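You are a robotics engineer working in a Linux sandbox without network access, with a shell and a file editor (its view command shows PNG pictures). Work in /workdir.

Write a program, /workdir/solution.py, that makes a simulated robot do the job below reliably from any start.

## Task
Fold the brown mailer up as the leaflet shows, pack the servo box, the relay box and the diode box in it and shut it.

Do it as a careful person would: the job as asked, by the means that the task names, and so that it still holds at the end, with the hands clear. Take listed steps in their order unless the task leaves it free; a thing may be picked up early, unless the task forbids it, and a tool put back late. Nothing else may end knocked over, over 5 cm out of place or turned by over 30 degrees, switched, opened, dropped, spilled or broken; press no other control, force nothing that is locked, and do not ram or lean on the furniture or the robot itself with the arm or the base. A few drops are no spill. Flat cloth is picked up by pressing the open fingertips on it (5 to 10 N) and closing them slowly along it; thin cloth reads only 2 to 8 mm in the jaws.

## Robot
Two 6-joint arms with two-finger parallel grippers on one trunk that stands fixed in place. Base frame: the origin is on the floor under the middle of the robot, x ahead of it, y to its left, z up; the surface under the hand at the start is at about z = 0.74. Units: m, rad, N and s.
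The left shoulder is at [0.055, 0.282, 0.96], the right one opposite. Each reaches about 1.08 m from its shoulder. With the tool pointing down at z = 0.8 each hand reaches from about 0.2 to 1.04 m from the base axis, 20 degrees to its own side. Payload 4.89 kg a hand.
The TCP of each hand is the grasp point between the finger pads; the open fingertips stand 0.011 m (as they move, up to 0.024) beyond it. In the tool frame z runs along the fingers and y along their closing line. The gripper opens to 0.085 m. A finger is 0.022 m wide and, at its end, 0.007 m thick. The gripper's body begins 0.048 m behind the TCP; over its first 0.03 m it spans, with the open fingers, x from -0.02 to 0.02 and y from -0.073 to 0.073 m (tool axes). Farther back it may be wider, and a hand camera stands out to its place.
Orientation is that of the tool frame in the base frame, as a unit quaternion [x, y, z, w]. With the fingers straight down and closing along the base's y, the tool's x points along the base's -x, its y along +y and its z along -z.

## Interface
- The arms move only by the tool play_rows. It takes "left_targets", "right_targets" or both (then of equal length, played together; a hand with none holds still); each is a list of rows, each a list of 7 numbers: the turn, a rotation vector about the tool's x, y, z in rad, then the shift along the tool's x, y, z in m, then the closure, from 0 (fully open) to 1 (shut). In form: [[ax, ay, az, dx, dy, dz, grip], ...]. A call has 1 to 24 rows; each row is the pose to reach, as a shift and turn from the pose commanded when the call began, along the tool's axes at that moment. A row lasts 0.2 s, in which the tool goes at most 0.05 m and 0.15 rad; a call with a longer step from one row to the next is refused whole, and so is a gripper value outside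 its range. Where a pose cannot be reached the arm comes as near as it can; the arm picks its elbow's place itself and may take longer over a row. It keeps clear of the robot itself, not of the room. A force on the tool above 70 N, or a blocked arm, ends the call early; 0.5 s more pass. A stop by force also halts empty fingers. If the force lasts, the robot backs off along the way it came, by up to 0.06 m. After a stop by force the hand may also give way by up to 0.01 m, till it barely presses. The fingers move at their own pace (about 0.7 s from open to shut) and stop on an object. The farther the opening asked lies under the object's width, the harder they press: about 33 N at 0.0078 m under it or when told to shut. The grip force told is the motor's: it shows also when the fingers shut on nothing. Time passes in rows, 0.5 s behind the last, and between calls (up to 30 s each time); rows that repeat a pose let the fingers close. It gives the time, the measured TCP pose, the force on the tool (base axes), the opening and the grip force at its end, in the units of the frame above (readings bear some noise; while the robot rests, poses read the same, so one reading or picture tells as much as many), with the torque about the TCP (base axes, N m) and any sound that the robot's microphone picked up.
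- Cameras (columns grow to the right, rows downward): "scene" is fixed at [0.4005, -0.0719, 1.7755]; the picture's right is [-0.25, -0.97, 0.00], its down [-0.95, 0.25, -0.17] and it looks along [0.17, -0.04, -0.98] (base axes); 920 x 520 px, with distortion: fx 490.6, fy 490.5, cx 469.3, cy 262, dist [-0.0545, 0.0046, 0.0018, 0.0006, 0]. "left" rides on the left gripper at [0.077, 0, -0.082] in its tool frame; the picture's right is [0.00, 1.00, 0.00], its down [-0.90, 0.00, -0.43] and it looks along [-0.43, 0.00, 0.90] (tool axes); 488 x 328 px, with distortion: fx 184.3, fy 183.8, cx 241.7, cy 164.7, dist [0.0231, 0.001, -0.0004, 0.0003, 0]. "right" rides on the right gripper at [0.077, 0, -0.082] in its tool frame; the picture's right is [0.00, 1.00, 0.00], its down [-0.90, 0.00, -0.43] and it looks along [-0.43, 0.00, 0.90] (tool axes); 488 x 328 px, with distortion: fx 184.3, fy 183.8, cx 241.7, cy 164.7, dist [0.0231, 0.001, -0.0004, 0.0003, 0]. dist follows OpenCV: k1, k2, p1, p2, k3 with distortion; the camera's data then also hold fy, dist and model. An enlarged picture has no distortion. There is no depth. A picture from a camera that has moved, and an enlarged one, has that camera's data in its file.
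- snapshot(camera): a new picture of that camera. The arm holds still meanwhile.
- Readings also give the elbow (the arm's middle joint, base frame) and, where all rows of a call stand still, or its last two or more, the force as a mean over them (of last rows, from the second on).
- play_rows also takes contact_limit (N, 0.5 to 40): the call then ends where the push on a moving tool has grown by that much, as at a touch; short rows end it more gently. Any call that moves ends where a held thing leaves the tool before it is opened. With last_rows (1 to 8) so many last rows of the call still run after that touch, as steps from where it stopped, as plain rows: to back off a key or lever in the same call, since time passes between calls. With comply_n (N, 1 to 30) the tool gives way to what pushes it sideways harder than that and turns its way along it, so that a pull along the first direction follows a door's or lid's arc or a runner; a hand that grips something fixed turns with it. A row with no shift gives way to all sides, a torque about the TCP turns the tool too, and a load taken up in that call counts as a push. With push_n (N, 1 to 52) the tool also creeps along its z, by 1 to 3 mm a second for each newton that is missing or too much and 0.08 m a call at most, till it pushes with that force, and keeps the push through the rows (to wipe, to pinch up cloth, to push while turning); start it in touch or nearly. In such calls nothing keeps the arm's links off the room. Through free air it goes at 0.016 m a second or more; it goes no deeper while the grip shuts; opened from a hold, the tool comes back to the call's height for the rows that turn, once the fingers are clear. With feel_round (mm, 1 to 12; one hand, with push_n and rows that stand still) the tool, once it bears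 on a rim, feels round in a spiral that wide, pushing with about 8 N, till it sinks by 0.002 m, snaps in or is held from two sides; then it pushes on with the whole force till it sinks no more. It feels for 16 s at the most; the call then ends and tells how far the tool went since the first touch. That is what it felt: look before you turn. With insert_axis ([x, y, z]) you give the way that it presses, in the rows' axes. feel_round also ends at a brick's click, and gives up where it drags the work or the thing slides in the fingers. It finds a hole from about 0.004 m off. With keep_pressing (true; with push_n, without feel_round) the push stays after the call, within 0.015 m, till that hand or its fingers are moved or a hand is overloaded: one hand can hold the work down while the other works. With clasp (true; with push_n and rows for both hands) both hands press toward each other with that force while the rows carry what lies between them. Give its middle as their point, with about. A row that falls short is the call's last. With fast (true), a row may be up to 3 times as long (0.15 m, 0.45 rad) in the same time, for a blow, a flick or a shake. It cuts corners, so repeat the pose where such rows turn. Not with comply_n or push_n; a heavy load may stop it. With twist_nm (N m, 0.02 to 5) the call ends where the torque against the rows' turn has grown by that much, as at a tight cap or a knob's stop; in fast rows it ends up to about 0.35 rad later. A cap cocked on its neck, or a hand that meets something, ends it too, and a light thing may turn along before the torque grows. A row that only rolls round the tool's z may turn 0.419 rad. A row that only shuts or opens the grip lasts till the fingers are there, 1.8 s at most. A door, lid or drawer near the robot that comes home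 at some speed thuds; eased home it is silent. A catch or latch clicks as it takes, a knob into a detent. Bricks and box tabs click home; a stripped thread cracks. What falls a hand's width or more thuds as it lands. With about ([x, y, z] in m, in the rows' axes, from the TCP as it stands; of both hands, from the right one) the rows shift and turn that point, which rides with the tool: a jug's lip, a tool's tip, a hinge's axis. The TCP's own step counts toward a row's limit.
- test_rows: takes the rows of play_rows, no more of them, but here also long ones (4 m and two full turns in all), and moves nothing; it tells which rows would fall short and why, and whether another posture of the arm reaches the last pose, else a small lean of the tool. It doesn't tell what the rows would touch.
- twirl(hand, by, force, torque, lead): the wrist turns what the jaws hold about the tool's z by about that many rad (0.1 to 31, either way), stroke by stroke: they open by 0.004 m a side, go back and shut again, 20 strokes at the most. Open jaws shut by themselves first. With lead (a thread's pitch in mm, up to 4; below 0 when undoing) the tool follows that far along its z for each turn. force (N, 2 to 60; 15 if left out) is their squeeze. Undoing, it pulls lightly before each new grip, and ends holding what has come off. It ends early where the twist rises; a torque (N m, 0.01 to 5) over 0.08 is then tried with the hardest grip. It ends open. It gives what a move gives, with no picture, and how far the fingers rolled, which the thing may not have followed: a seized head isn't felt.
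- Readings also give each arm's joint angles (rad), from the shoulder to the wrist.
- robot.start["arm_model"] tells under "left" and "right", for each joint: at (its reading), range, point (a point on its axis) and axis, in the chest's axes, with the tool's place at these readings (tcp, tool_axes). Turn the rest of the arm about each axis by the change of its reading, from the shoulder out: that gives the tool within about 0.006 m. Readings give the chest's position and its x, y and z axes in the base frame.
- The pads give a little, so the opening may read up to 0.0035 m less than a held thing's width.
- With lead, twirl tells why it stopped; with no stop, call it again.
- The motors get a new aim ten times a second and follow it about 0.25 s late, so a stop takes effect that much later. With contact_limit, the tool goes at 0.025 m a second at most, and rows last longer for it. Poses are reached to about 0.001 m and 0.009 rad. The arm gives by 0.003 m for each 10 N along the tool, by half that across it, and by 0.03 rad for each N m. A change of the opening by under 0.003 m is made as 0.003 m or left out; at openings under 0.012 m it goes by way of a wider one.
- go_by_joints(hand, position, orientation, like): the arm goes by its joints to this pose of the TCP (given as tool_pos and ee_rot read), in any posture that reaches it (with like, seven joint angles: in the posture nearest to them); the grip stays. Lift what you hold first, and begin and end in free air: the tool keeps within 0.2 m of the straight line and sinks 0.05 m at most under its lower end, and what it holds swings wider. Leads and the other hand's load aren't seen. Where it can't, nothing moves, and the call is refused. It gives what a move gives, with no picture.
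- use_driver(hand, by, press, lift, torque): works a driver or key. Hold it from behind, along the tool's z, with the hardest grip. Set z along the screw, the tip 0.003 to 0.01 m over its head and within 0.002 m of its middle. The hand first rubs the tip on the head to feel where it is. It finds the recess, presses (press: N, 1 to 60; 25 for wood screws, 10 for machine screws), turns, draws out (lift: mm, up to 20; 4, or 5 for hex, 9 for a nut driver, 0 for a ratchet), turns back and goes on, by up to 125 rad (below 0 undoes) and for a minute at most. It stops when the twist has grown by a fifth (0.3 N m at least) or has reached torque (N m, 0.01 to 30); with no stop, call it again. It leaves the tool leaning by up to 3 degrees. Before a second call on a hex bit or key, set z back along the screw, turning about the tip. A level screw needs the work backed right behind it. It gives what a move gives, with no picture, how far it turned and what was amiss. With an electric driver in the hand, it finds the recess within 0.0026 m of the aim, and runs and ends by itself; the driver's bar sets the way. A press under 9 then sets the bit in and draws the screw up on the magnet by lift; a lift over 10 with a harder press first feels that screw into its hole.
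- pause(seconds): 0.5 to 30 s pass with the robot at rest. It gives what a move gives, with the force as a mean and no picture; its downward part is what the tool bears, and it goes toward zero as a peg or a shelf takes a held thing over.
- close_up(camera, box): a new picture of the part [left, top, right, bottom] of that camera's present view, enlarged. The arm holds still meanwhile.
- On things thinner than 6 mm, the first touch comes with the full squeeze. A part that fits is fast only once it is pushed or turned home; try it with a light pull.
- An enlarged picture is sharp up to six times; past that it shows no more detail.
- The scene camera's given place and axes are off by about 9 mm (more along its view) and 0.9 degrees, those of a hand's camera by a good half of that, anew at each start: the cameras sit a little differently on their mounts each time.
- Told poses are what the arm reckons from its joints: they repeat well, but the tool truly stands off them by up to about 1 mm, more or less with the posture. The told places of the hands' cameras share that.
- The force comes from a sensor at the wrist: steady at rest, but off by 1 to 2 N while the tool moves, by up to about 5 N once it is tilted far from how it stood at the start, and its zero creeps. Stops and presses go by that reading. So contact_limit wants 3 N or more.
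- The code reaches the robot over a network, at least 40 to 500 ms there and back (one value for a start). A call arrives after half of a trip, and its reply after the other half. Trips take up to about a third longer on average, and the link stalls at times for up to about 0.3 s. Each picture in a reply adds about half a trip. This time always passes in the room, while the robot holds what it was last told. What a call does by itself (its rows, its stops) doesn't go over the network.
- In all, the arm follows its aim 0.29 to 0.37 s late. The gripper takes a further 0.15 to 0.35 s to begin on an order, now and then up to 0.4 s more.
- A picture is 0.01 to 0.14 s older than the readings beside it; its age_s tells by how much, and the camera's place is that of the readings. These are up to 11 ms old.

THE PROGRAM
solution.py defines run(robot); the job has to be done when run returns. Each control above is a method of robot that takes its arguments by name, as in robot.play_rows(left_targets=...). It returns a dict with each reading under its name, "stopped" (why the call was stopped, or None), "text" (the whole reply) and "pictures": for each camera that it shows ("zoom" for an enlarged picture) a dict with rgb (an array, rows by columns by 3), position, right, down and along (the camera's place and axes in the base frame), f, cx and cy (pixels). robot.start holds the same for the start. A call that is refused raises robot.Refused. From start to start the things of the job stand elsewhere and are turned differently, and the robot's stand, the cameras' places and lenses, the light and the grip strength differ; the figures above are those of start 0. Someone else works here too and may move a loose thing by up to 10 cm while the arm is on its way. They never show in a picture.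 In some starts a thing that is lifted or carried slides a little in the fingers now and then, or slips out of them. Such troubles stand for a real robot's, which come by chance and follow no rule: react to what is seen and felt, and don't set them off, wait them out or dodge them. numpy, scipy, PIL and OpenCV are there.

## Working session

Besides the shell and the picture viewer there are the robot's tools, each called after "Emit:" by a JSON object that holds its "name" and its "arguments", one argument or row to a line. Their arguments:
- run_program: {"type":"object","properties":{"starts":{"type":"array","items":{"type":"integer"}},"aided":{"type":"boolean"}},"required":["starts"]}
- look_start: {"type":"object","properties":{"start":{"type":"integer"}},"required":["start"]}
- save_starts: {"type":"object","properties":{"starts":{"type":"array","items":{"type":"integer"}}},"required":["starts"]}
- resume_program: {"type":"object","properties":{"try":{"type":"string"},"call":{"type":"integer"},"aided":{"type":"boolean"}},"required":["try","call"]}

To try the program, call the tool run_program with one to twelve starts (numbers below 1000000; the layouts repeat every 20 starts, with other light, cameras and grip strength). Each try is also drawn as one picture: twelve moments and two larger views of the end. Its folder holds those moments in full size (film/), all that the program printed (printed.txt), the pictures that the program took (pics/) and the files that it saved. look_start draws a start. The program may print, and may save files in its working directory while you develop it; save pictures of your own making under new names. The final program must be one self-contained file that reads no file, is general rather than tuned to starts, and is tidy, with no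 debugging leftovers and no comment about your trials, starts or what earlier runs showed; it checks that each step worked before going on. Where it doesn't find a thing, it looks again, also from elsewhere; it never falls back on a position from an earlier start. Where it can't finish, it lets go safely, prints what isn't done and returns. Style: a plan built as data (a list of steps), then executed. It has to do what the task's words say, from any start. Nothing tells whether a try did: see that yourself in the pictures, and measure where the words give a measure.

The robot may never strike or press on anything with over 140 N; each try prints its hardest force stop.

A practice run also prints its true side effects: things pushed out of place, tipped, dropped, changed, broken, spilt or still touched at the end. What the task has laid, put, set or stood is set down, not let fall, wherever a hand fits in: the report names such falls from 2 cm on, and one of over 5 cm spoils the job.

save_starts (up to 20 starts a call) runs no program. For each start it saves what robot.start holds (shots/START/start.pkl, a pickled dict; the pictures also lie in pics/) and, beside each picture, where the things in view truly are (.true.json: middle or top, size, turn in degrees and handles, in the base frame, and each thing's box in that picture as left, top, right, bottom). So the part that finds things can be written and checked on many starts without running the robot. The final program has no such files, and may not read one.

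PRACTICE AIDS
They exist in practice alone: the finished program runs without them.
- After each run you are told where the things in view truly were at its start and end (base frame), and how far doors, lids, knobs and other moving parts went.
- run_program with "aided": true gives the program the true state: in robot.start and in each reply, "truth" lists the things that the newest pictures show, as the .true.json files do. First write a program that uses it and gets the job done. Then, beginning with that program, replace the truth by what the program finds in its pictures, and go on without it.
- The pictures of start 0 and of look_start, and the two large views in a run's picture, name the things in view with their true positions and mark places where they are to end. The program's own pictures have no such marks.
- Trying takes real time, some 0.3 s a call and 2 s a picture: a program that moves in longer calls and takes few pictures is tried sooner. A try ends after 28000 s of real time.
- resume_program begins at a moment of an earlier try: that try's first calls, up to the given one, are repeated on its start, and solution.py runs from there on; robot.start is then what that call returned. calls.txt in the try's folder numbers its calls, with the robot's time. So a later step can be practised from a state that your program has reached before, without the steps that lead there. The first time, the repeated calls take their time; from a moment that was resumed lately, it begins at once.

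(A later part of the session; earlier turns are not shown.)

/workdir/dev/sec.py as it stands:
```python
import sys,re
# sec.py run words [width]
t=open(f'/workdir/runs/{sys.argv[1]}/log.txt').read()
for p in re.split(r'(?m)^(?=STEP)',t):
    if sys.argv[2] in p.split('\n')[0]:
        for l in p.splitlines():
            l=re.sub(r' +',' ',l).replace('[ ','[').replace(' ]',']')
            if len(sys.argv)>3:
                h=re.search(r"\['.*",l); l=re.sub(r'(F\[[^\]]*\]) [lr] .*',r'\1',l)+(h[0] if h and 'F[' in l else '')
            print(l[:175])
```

```bash
cd /workdir && python3 dev/sec.py 063_start59 "pack the diode" | cut -c1-170
```

```text
STEP 24 call 316 t 522 pack the diode box
 TRY 1
 317 523 l* [-90.6 -18.3 105.] w44.0 F[-1. 1.2 0.2] r [165.4 -50.5 169.2] w85.1 F[-1.2 -0.2 -1.3] 
 STOP 317 stopped in row 2 (left hand): the held thing left the tool; 
 318 524 l* [-91.3 -17.5 117.2] w44.0 F[-0.6 0.8 0.1] r [165.4 -50.5 169.2] w85.1 F[-1.5 -0.2 -1.3] 
 319 525 l* [-92.5 -18.3 64.6] w44.0 F[-1.2 1. 0.3] r [165.2 -50.7 169.3] w85.1 F[-1.3 0.1 -1.4] 
 320 526 l* [-91.8 -17.3 56.6] w45.5 F[-1.7 0.6 28.5] r [165.3 -50.9 169.4] w85.1 F[-1.4 0.2 -1.6] 
 321 527 r* [164.5 -49.8 170.7] w85.1 F[-1.3 0.2 -1.6] l [-91.7 -17.1 56.4] w45.5 F[-2. -0.7 30.7] 
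 LOOK 324 look (463.1,-3.0,-87.1) FW=90 BW=90 LID=-22 LFE=90 LBE=90 LOW=90 LWT=81 LIW=98 RFE?=90 RBE?=83 ROW=90 RWT=80 | err -1.6,-0.4,0.2 LFE-4 LBE-5
 325 531 r* [490.6 -39.6 128.5] w85.1 F[-0.4 0.8 -1.1] l [-93.2 -17.9 56.2] w45.5 F[-2. -0.4 30.] 
 BOX 326 diode box True [448.3 -495.7 90.5] (36, 62, 21) 0.94 err [-0.7 0.3 0.5] tilt 0
 327 532 r* [491.4 -40.8 61.8] w85.1 F[0. 0.5 -0.9] l [-93.3 -17.9 56.2] w45.5 F[-1.9 0.2 29.5] 
 BOX 328 diode box True [448.3 -495.7 90.5] (36, 62, 21) 0.97 err [-0.7 0.3 0.5] tilt 0
 329 534 r* [488.9 -63.8 32.9] w60.3 F[-0.1 0.4 -1.1] l [-93.3 -18.1 56.1] w45.5 F[-2.4 0.8 29.3] 
 330 536 r* [489.7 -63.6 11.4] w60.3 F[-0.2 0.9 -0.9] l [-93.3 -18.1 56.1] w45.5 F[-1.7 0.6 29.3] 
 331 538 r* [489.4 -64.2 7.7] w34.8 F[-0.4 0.8 -0.9] l [-93.3 -18.1 56.1] w45.5 F[-1.9 0.9 29.7] 
 332 542 r* [58.4 -29.9 78.4] w28.1 F[0.2 0.9 -1.5] l [-93.5 -17.9 55.8] w45.5 F[-2.8 1. 29.] 
 STOP 332 stopped in row 19 (right hand): the held thing left the tool
 333 543 r* [58.4 -30.2 79.7] w38.1 F[0.3 0.5 -1.4] l [-93.4 -17.9 55.8] w45.5 F[-2.1 0.8 29.3] 
 334 544 r* [58.4 -30.3 130.4] w38.1 F[0. 0.5 -1.6] l [-93.4 -17.9 55.7] w45.5 F[-2.8 1. 28.5] 
 335 545 r* [10. -14.7 119.4] w85.1 F[-0.4 0.9 -1.4] l [-93.5 -17.9 55.7] w45.5 F[-1.9 1. 29.] 
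 337 548 r* [165.3 -49.9 169.9] w85.1 F[-1.9 -0.3 -1.2] l [-93.5 -17.9 55.6] w45.5 F[-2.8 0.9 29.] 
 TRY 2
 338 550 r* [58.4 -30.8 130.4] w85.1 F[0.3 0.6 -1.3] l [-93.6 -17.9 55.6] w45.5 F[-2.2 0.7 28.9] 
 BOX 339 diode box True [458. -135.3 84.5] (36, 62, 21) 0.80 err [-4. -3.3 -7.5] tilt 0
 340 551 r* [131.5 -10.1 130.] w85.1 F[-0.1 1. -1.4] l [-93.5 -17.9 55.5] w45.5 F[-3.7 0.9 28.8] 
 BOX 341 diode box True [459.5 -130.9 92.5] (36, 62, 21) 0.95 err [-2.5 1.1 0.5] tilt 0
 342 552 r* [127.1 -9.5 60.9] w85.5 F[0.2 -0.3 1.9] l [-93.6 -17.6 55.5] w45.5 F[-1.5 -0.1 30.] 
 BOX 343 diode box True [460.1 -131.1 92.5] (36, 62, 21) 0.98 err [-1.9 0.9 0.5] tilt 0
 344 554 r* [127.8 -31.3 34.7] w63.6 F[0.7 -0.6 1.9] l [-93.8 -19.3 31.2] w44.0 F[-0.2 1. 0.7] 
 STOP 344 stopped in row 1 (left hand): the held thing left the tool; 
 345 555 r* [127.2 -31.5 34.] w63.6 F[0.7 2. 1.6] l [-93.8 -19.3 31.2] w44.0 F[-0.2 1.4 0.7] 
 346 557 r* [126.3 -31.5 16.1] w65.1 F[-1. 0.5 8.2] l [-93.9 -19.4 31.2] w44.0 F[-0.3 1.6 0.4] 
 347 563 r* [125.4 -29.3 22.4] w35.2 F[0.5 -0.4 37.4] l [-94. -19.7 31.4] w44.0 F[-0. 1.7 0.2] 
 348 567 r* [4.7 -29.8 35.9] w33.3 F[21.6 -9.2 41.5] l [-97.7 -19.5 25.7] w43.3 F[-13.8 5.1 -15.9] 
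 349 568 r* [5.9 -28.4 38.9] w29.6 F[2. -1. 9.7] l [-95.2 -19.7 30.2] w44.0 F[-3.9 0.9 -3.1] 
 STOP 349 stopped in row 1 (right hand): the force on the tool changed
 350 569 r* [5.3 -28.8 37.] w44.8 F[0.4 -0.2 3.2] l [-93.6 -19.3 30.7] w44.0 F[-1.5 1.2 -1.3] 
 351 570 r* [5.2 -29.1 61.4] w43.7 F[-0.3 0.4 -1.8] l [-93.6 -19.2 30.8] w44.0 F[-0.3 1.2 -0.5] 
 352 571 r* [0.2 -14.8 100.8] w40.7 F[0.1 0.8 -1.6] l [-93.4 -19.3 30.8] w44.0 F[-0.5 1.4 0.2] 
 353 573 r* [10.1 -14.8 119.8] w84.7 F[-0.2 0.3 -1.5] l [-93.5 -19.3 30.8] w44.0 F[-0.8 1. 0.1] 
 355 575 r* [165.2 -50.3 170.6] w84.7 F[-1.9 0.3 -1.5] l [-93.5 -19.2 30.7] w44.0 F[-0.9 1.5 -0.4] 
 TRY 3
 356 576 l* [-92.5 -19.6 90.6] w44.0 F[-0.7 1.2 -0.2] r [164.6 -50.5 170.4] w84.7 F[-1.6 0.2 -1.6] 
 357 577 l* [-90.9 -18.3 65.3] w44.0 F[-0.4 1. 0.4] r [164.7 -50.9 170.6] w84.7 F[-1.1 -0.3 -1.3] 
 358 579 l* [-90.6 -17.2 55.9] w45.5 F[-1. -0.5 26.4] r [164.6 -51.1 170.7] w84.7 F[-1.5 0.3 -1.7] 
 359 580 r* [164.9 -50.3 170.] w84.7 F[-1.5 -0.5 -1.3] l [-91.1 -16.8 55.3] w45.5 F[-1. -1.2 28.9] 
 LOOK 362 look (455.0,-7.2,-86.2) FW=90 BW=90 LID=-19 LFE=90 LBE=90 LOW=90 LWT=81 LIW=98 RFE?=90 RBE?=83 ROW=89 RWT=94 | err -2.0,-0.2,0.0 LFE-4 LBE-4 RWT-15
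 363 582 l* [-93.6 -7.6 104.2] w44.0 F[-0.4 1.2 -0.1] r [160.8 -43.1 169.7] w84.7 F[-1. 0.1 -1.7] 
 STOP 363 stopped in row 2 (left hand): the held thing left the tool; 
 364 583 l* [-94.5 -7.7 116.] w44.0 F[-0.5 0.7 -0.1] r [160.8 -43.1 169.7] w84.7 F[-1.1 -0.1 -2.] 
 365 584 l* [-90.9 -18.6 64.7] w44.0 F[-1. 1.8 0.8] r [160.9 -43.3 169.8] w84.7 F[-1.2 0.3 -1.7] 
 366 586 l* [-90.6 -17.6 58.] w45.1 F[-2. -0.9 27.7] r [160.7 -43.5 169.9] w84.7 F[-1.7 0.1 -1.4] 
 367 587 r* [164.7 -50.4 169.3] w84.7 F[-1.6 -0.3 -1.3] l [-90.7 -17.5 57.9] w45.5 F[-1.5 -1.3 30.6] 
 LOOK 370 look (455.0,-7.2,-86.2) FW=90 BW=90 LID=-19 LFE=90 LBE=90 LOW=90 LWT=81 LIW=98 RFE?=90 RBE?=83 ROW=89 RWT=94 | err -1.8,-0.3,0.0 LFE-4 LBE-4 RWT-15
 371 590 r* [1.5 -20.9 130.2] w84.7 F[0.6 1.3 -0.9] l [-90.9 -17.6 57.8] w45.5 F[-1.9 -1.2 30.7] 
 BOX 372 diode box False [432.9 -10.1 90.] (36, 62, 21) 0.98 err [-30.1 122.9 -1.] tilt 0
 373 592 r* [-0.9 -60.2 258.9] w84.7 F[-0.1 0.5 -2.] l [-90.9 -17.6 57.7] w45.5 F[-2.2 -0.8 29.7] 
 376 597 r* [692.5 97.1 128.7] w84.7 F[-0.4 0.8 -1.4] l [-91. -17.4 57.6] w45.5 F[-2.1 -1.7 29.7] 
 BOX 377 diode box False [596.9 -692. 169.5] (36, 62, 21) 0.80 err [133.9 -559. 78.5] tilt 0
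 378 600 r* [689.5 58.5 259.1] w84.7 F[0.4 0.7 -1.7] l [-91. -17.4 57.5] w45.5 F[-1.6 -0.9 29.1] 
 381 604 r* [128.3 -0.1 130.5] w84.7 F[0. 0.1 -1.2] l [-91.1 -17.4 57.4] w45.5 F[-2.2 -1.2 28.7] 
 BOX 382 diode box True [460.7 -133. 91.] (36, 62, 21) 0.95 err [-2.3 -0. 0.] tilt 0
 383 606 r* [124.7 -1.1 60.8] w84.7 F[-0.2 0.4 -0.7] l [-91.1 -17.4 57.3] w45.5 F[-1.7 -1.2 29.] 
 BOX 384 diode box True [461.4 -133.2 91.5] (36, 62, 21) 0.98 err [-1.6 -0.2 0.5] tilt 0
 385 608 r* [125.4 -23.1 32.8] w59.9 F[-0.1 0.7 -1.] l [-90.9 -18.3 33.4] w44.0 F[-0.4 1.6 0.8] 
 STOP 385 stopped in row 1 (left hand): the held thing left the tool; 
 386 609 r* [125.3 -24.6 33.] w59.9 F[0.3 0.3 -0.9] l [-90.9 -18.1 33.5] w44.0 F[-0.6 1.3 0.5] 
 387 610 r* [124.2 -24.2 23.5] w59.9 F[-0.4 1.1 0.1] l [-90.9 -18.2 33.5] w44.0 F[-0.5 1.1 0.4] 
 STOP 387 stopped in row 1 (right hand): the force on the tool changed
 388 612 r* [123.9 -25. 25.2] w69.9 F[0. 0.4 -1.3] l [-90.9 -18.2 33.5] w44.0 F[-0.7 1.2 0.3] 
 389 614 r* [123.1 -25.6 129.8] w69.9 F[-0.4 0.3 -1.7] l [-90.8 -18.2 33.4] w44.0 F[-0.4 1. 0.1] 
 390 615 r* [10.6 -14.4 119.5] w84.7 F[0.2 0.6 -1.] l [-91. -18.2 33.5] w44.0 F[-1.1 1.4 0.2] 
 392 617 r* [164.9 -49.8 170.5] w84.7 F[-1.5 -0.3 -2.2] l [-90.9 -18.2 33.4] w44.0 F[-0.6 0.8 0.1] 
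 TRY 4
 393 618 l* [-89.8 -18.6 92.7] w44.0 F[-0.5 1.4 0.] r [164.7 -49.5 170.4] w84.7 F[-1.6 -0.7 -1.3] 
 394 619 l* [-92. -18. 65.8] w44.0 F[-1. 0.8 0.9] r [164.6 -49.8 170.5] w84.7 F[-1.5 -0.2 -2.1] 
 395 621 l* [-91.6 -18.3 41.3] w44.0 F[-0.2 1.2 0.6] r [164.6 -49.7 170.4] w84.7 F[-1.5 -0.6 -1.3] 
 396 622 l* [-91.8 -18.5 100.2] w44.0 F[-0.3 1.1 -0.7] r [164.6 -49.6 170.4] w84.7 F[-1.2 -0.1 -1.6] 
 397 623 l* [-92.7 -18.4 101.5] w54.0 F[0.1 1.3 0.] r [164.7 -49.7 170.4] w84.7 F[-1.3 -0.1 -1.8] 
 398 624 l* [-92.9 -18.3 129.1] w54.0 F[-0.9 1.4 0.8] r [164.7 -49.6 170.4] w84.7 F[-1.4 -0.4 -1.4] 
 399 625 r* [164.5 -49.7 170.4] w84.7 F[-1.5 -0.2 -1.3] l [-92.7 -18.5 129.4] w54.0 F[-0.8 1.5 0.5] 
 400 626 r* [164.7 -49.8 190.3] w84.7 F[-1.1 -0.2 -1.6] l [-92.6 -18.3 129.3] w54.0 F[-0.6 1.7 0.7] 
 401 628 r* [9.5 -15. 120.2] w84.7 F[0.2 0.6 -1.1] l [-92.6 -18.5 129.4] w54.0 F[-0.7 1.5 0.8] 
 403 630 r* [165.9 -49.9 169.4] w84.7 F[-1.5 -0.4 -1.6] l [-92.6 -18.3 129.4] w54.0 F[-0.7 1.2 0.2] 
 TRY 5
 404 631 l* [-91.6 -17.9 65.] w44.0 F[-0.2 1.4 0.6] r [165.8 -50. 169.3] w84.7 F[-1.4 -0.4 -1.5] 
 405 633 l* [-91.5 -17.8 42.1] w44.0 F[-0. 1.1 0.3] r [165.9 -49.8 169.2] w84.7 F[-1.4 -0.4 -1.7] 
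 406 634 l* [-91.7 -18.3 100.1] w44.0 F[-1. 1.3 0.3] r [165.8 -49.7 169.2] w84.7 F[-1.5 -0.9 -1.8] 
 407 635 l* [-92.6 -17.6 101.9] w54.0 F[-0.5 1.2 0.] r [165.9 -49.8 169.2] w84.7 F[-1.4 -0.8 -1.5] 
 408 636 l* [-92.7 -17.6 129.6] w54.0 F[-0.4 1.2 -0.2] r [165.9 -49.8 169.2] w84.7 F[-1.1 -0.3 -1.3] 
 409 637 r* [165.8 -49.8 169.2] w84.7 F[-1.2 -0.5 -1.3] l [-92.6 -17.6 129.7] w54.0 F[-0.5 0.9 0.3] 
 410 638 r* [166. -49.9 189.4] w84.7 F[-1.1 -0.3 -1.4] l [-92.5 -17.7 129.7] w54.0 F[-0.6 1. 0.3] 
 411 640 r* [9.5 -16.4 119.] w84.7 F[0.5 0.1 -1.6] l [-92.5 -17.8 129.7] w54.0 F[-0.7 1.4 0.4] 
 413 642 r* [165.8 -49.7 169.6] w84.7 F[-1.3 -0.6 -1.4] l [-92.3 -17.9 129.8] w54.0 F[-0.2 1.4 0.5] 
FAILED pack the diode box
 414 643 l* [-93.4 -17.9 131.9] w64.0 F[-0.4 1.7 -0.1] r [165.4 -49.8 169.1] w84.7 F[-1.3 -0.5 -1.4] 
 415 644 l* [-93.5 -18. 152.1] w64.0 F[-0.5 0.4 0.5] r [165.5 -49.8 169.2] w84.7 F[-1.3 -0.1 -1.5] 
 416 645 r* [165.5 -49.8 169.1] w84.7 F[-1.1 -0.2 -1.4] l [-93.4 -18.2 151.8] w64.0 F[-0.5 0.5 1.] 
 417 646 r* [165.6 -49.8 189.2] w84.7 F[-1.4 -0.3 -1.9] l [-93.5 -18.2 151.8] w64.0 F[-0.7 0.4 0.3] 
END 417 645.6
```

View /workdir/runs/063_start59/film.png

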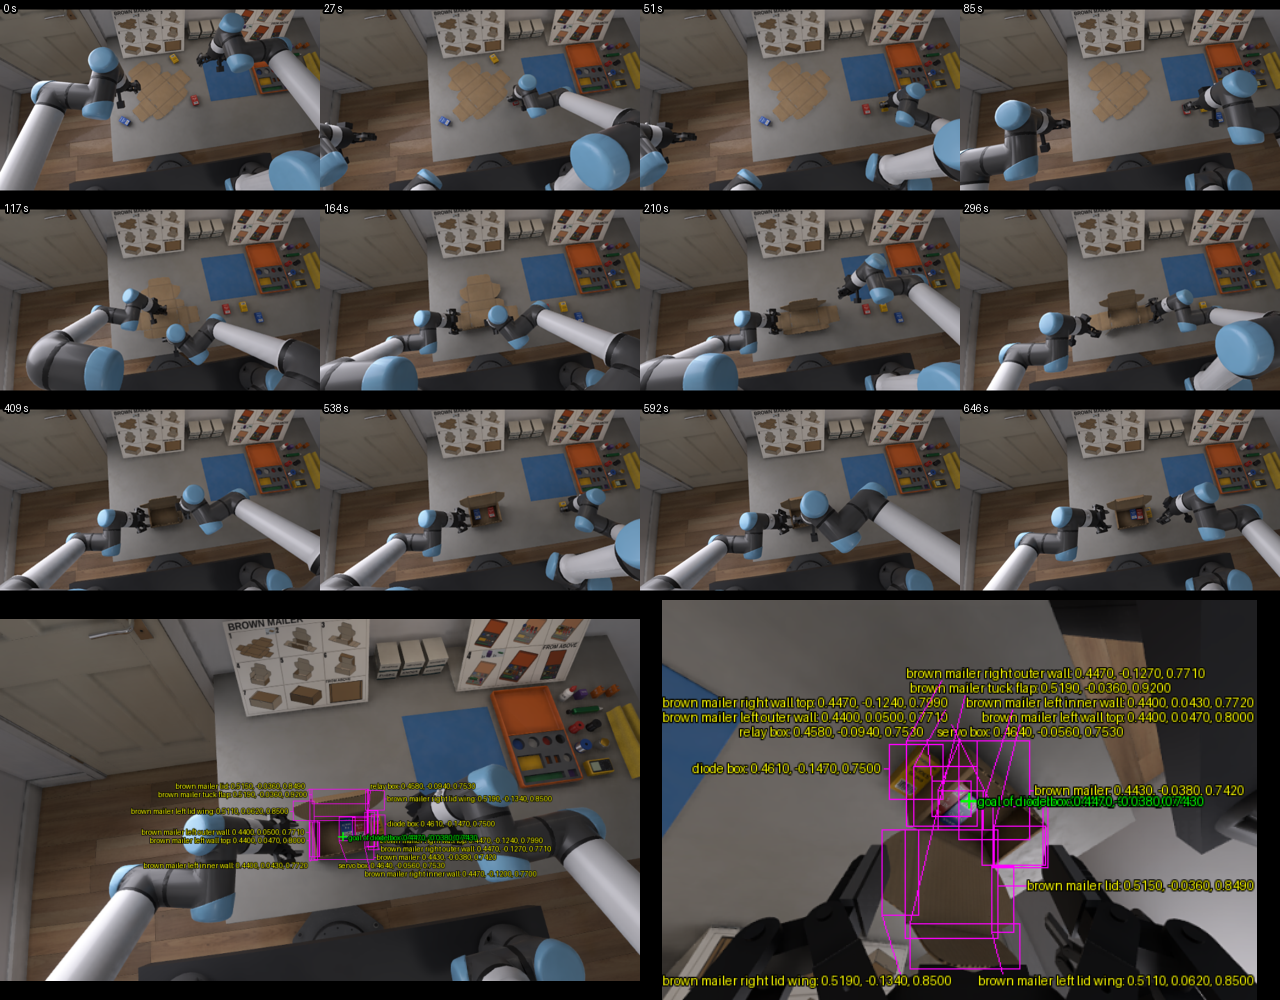

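```bash
cd /workdir && wc -l src/* && cat src/a_base.py src/b_model.py
```

```text
  181 src/a_base.py
  112 src/b_model.py
  291 src/c_eyes.py
  363 src/d_job.py
  351 src/e_folds.py
  125 src/f_plan.py
 1423 total
"""Fold a roll-end mailer, pack three small boxes in it and shut it.

Lengths are in mm and angles in degrees. The mailer's frame lies on the table under the middle
of its floor: x runs to its right side, y toward its lid, z up. Folded card springs back, so
each crease is folded well past the angle at which it is to rest. One hand works while the
other holds the mailer down.
"""
import re
from collections import namedtuple
from contextlib import suppress
from functools import cached_property, partial
from itertools import product

import cv2
import numpy as np
from scipy import ndimage
from scipy.spatial.distance import cdist
from scipy.spatial.transform import Rotation

X, Y, Z = np.eye(3)
HANDS = ('left', 'right')
SIDE = {'left': -1, 'right': 1}
OTHER = {'left': 'right', 'right': 'left'}
TABLE = 740.0
OPEN = 85.0
PAD_WIDTH, PAD_THICKNESS = 22.0, 7.0


class Trouble(Exception):
    """A step did not go as it should."""


# ---------------------------------------------------------------- geometry

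def vec(*values):
    return np.array(values, float)


def sin(angle):
    return np.sin(np.radians(angle))


def cos(angle):
    return np.cos(np.radians(angle))


def wrap(angle, period=360):
    return (angle + period / 2) % period - period / 2


def unit(v):
    return v / np.linalg.norm(v)


def turn(axis, angle):
    return cv2.Rodrigues(unit(axis) * np.radians(angle))[0]


def tool_axes(along, camera):
    """The tool's axes with the fingers pointing `along` and its camera toward `camera`."""
    z = unit(along)
    x = unit(camera - z * (camera @ z))
    return np.c_[x, np.cross(z, x), z]


def leaning(x=0, y=0, camera=(0, -1)):
    """Fingers down, the hand's body leaning by these angles toward x and y."""
    return tool_axes(-vec(sin(x) / cos(x), sin(y) / cos(y), 1), vec(*camera, 0))


def tip_length(opening):
    """How far the fingertips stand beyond the TCP."""
    return np.sqrt(57.2 ** 2 - (opening / 2 - 6.2) ** 2) - 32.9


class Pose(namedtuple('Pose', 'tcp axes opening')):
    @classmethod
    def of_tip(cls, tip, axes, opening=0.0):
        return cls(tip - axes[:, 2] * tip_length(opening), axes, opening)

    @property
    def tip(self):
        return self.tcp + self.axes[:, 2] * tip_length(min(self.opening, OPEN))

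    def shifted(self, shift):
        return self._replace(tcp=self.tcp + shift)

    def raised(self, height):
        return self.shifted(Z * height)

    def opened(self, opening):
        return self._replace(opening=opening)

    def turn_to(self, goal):
        return Rotation.from_matrix(self.axes.T @ goal.axes).as_rotvec()

    def toward(self, goal, part):
        return Pose(self.tcp + (goal.tcp - self.tcp) * part,
                    self.axes @ cv2.Rodrigues(self.turn_to(goal) * part)[0],
                    self.opening + (goal.opening - self.opening) * part)


DOWN = leaning(camera=(-1, 0))


# ---------------------------------------------------------------- arms

class Arms:
    """Plays paths of base-frame poses and keeps track of what is commanded and measured."""

    ROWS, TURN = 24, 0.145

    def __init__(self, robot):
        self.robot = robot
        self.measured, self.force = {}, {}
        self.clicks = 0
        self.read(robot.start)
        self.aim = {hand: pose.opened(min(pose.opening, OPEN)) for hand, pose in self.measured.items()}

    def read(self, reply):
        for hand in HANDS:
            self.measured[hand] = Pose(np.array(reply[hand + '_tool_pos']) * 1000,
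                                       Rotation.from_quat(reply[hand + '_ee_rot']).as_matrix(),
                                       reply[hand + '_gripper_width'] * 1000)
            self.force[hand] = np.array(reply[hand + '_ft_force'])
        self.clicks += sum(line.count('click') for line in reply['text'].splitlines() if 'heard' in line)

    def resync(self, hand):
        self.aim[hand] = self.measured[hand].opened(self.aim[hand].opening)

    def rows_through(self, paths, step):
        """Cut the paths into rows of at most `step`; each row holds a pose for each hand."""
        rows, here = [], {hand: self.aim[hand] for hand in paths}
        for goals in zip(*paths.values()):
            goals = dict(zip(paths, goals))
            count = max(int(np.ceil(max(1, np.linalg.norm(goal.tcp - here[hand].tcp) / step,
                                        np.linalg.norm(here[hand].turn_to(goal)) / self.TURN)))
                        for hand, goal in goals.items())
            rows += [{hand: here[hand].toward(goals[hand], (i + 1) / count) for hand in paths}
                     for i in range(count)]
            here = goals
        return rows

    def target(self, hand, pose):
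        aim = self.aim[hand]
        shift = aim.axes.T @ (pose.tcp - aim.tcp) / 1000
        return [float(v) for v in (*aim.turn_to(pose), *shift, np.clip(1 - pose.opening / OPEN, 0, 1))]

    def move(self, paths, step=45, free=False, carrying=False, **options):
        """Follow a list of poses with each given hand; `free` says that they end in free air.

        Returns whether the move ended at a touch that `contact_limit` asked for.
        """
        rows, restarts = self.rows_through(paths, step), 0
        while rows:
            played, rows = rows[:self.ROWS], rows[self.ROWS:]
            targets = {hand + '_targets': [self.target(hand, row[hand]) for row in played] for hand in paths}
            reply = self.robot.play_rows(**targets, **options)
            self.read(reply)
            self.aim.update(played[-1])
            short = re.search(r'out of reach.*?row (\d+)', reply['text'])
            stopped = reply['stopped'] or short and short[0]
            if not stopped:
                continue
            for hand in paths:
                self.resync(hand)
            let_go = 'left the tool' in stopped
            if 'contact_limit' in options and not (let_go or short):
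                return True
            restarts += 1
            if restarts > 4 or not (short or let_go and not carrying):
                raise Trouble(stopped)
            rest = played[int(re.search(r'row (\d+)', stopped)[1]) - let_go:] + rows
            rows = self.rows_through({hand: [row[hand] for row in rest] for hand in paths}, step)
        for hand, path in paths.items():
            if free or 'push_n' in options:
                self.resync(hand)
            miss = np.linalg.norm(self.measured[hand].tcp - path[-1].tcp)
            if miss > 30:
                raise Trouble(f'the {hand} arm fell {miss:.0f} mm short')
        return False


# ---------------------------------------------------------------- the mailer

CARD = 2.8
WALL_TOP = 61.2
LID_HINGE = vec(0, 55, 59.4)
LID_DEPTH = 104.6
Panel = namedtuple('Panel', 'parent hinge axis outline')


def make_panels():
    """The panels of the flat blank, parents first."""
    def panel(parent, hinge, outward, outline):
        outline = np.array([(x, y, CARD / 2) for x, y in outline], float)
        return Panel(parent, vec(*hinge, CARD / 2), np.cross(vec(*outward, 0), Z), outline)

    def symmetric(half):
        return half + [(-x, y) for x, y in reversed(half)]

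    panels = {
        'floor': panel(None, (0, 0), (0, 1), symmetric([(88, -54), (88, 54)])),
        'front wall': panel('floor', (0, -54), (0, -1),
                            symmetric([(4, -102), (10, -111.3), (85, -111.3), (85, -54)])),
        'back wall': panel('floor', (0, 54), (0, 1), symmetric([(85, 54), (85, 112)])),
        'lid': panel('back wall', (0, 112), (0, 1), symmetric([(77, 112), (77, 216.6)])),
        'tuck flap': panel('lid', (0, 216.6), (0, 1),
                           symmetric([(72.5, 216.6), (72.5, 250), (66, 262), (52, 267.8)])),
    }
    ear = [(85, 57), (134.5, 57), (134.5, 95.5), (110, 109.7), (85, 110.6)]
    for hand, s in SIDE.items():
        for name, parent, hinge, outline in (
                ('front ear', 'front wall', 85, [(x, -y) for x, y in ear]),
                ('back ear', 'back wall', 85, ear),
                ('outer wall', 'floor', 88, [(88, -55.5), (146.4, -55.5), (146.4, 55.5), (88, 55.5)]),
                ('wall top', hand + ' outer wall', 146.4, [(146.4, -52), (153.3, -52), (153.3, 52), (146.4, 52)]),
                ('inner wall', hand + ' wall top', 153.3, [(153.3, -51), (209.3, -48), (209.3, 48), (153.3, 51)]),
                ('wing', 'lid', 77, [(77, 114), (85, 114.5), (100, 124), (115, 142), (126, 160), (126, 194),
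                                     (77, 210)])):
            panels[f'{hand} {name}'] = panel(parent, (s * hinge, 0), (s, 0), [(s * x, y) for x, y in outline])
    return panels


PANELS = make_panels()
STATE = ('x', 'y', 'yaw', *list(PANELS)[1:])


def placements(state):
    """For each panel, the turn and shift that take it from the flat blank to the base frame."""
    placed = {'floor': (turn(Z, state['yaw']), vec(state['x'], state['y'], TABLE))}
    for name, panel in list(PANELS.items())[1:]:
        axes, shift = placed[panel.parent]
        fold = turn(panel.axis, state[name])
        placed[name] = axes @ fold, shift + axes @ (panel.hinge - fold @ panel.hinge)
    return placed


def outlines(state):
    return [PANELS[name].outline @ axes.T + shift for name, (axes, shift) in placements(state).items()]


def flat_blank(x, y, yaw):
    return {**dict.fromkeys(STATE, 0.0), 'x': x, 'y': y, 'yaw': yaw}


def make_edge_points():
    """Points along each panel's outline, each with two neighbours: along the edge and on the card's face."""
    points = {}
    for name, panel in PANELS.items():
        triples = []
        for a, b in zip(panel.outline, np.roll(panel.outline, -1, 0)):
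            count = int(np.linalg.norm(b - a) / 5)
            for i in range(count):
                point = a + (b - a) * (i + 0.5) / count
                triples.append([point, point + unit(b - a), point + Z * CARD / 2])
        points[name] = np.array(triples)
    return points


def crease_at(name, point):
    """The place in STATE of the crease on which this point of a panel's outline lies, or -1 on a cut edge."""
    for other, panel in list(PANELS.items())[1:]:
        if name in (other, panel.parent) and np.linalg.norm(np.cross(point - panel.hinge, panel.axis)) < 0.5:
            return STATE.index(other)
    return -1


def make_blank_map():
    """The flat blank in cells of 1 mm, each with the number of its panel; the floor's middle is at (300, 300)."""
    cells = np.full((600, 600), -1, np.int32)
    for number, panel in enumerate(PANELS.values()):
        cv2.fillPoly(cells, [np.round(panel.outline[:, 1::-1] + 300).astype(np.int32)], number)
    return cells


EDGE_POINTS = make_edge_points()
EDGE_CREASES = np.array([crease_at(name, point) for name in PANELS for point in EDGE_POINTS[name][:, 0]])
BLANK_MAP = make_blank_map()


def edge_points(state):
    return np.vstack([EDGE_POINTS[name] @ axes.T + shift for name, (axes, shift) in placements(state).items()])


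def in_sight(eye, state, points):
    """For each point, whether no panel stands between it and the eye."""
    axes, shifts = map(np.array, zip(*placements(state).values()))
    eye, points = ((p - shifts[:, None]) @ axes - Z * CARD / 2 for p in (eye, points))
    behind = points[..., 2] * np.sign(eye[..., 2]) < -CARD
    crossing = points + (eye - points) * points[..., 2:] / (points[..., 2:] - eye[..., 2:] + 1e-9)
    x, y, _ = np.clip(crossing + 300.5, 0, 599).astype(int).T
    return ~(behind.T & (BLANK_MAP[x, y] == np.arange(len(PANELS)))).any(1)
```

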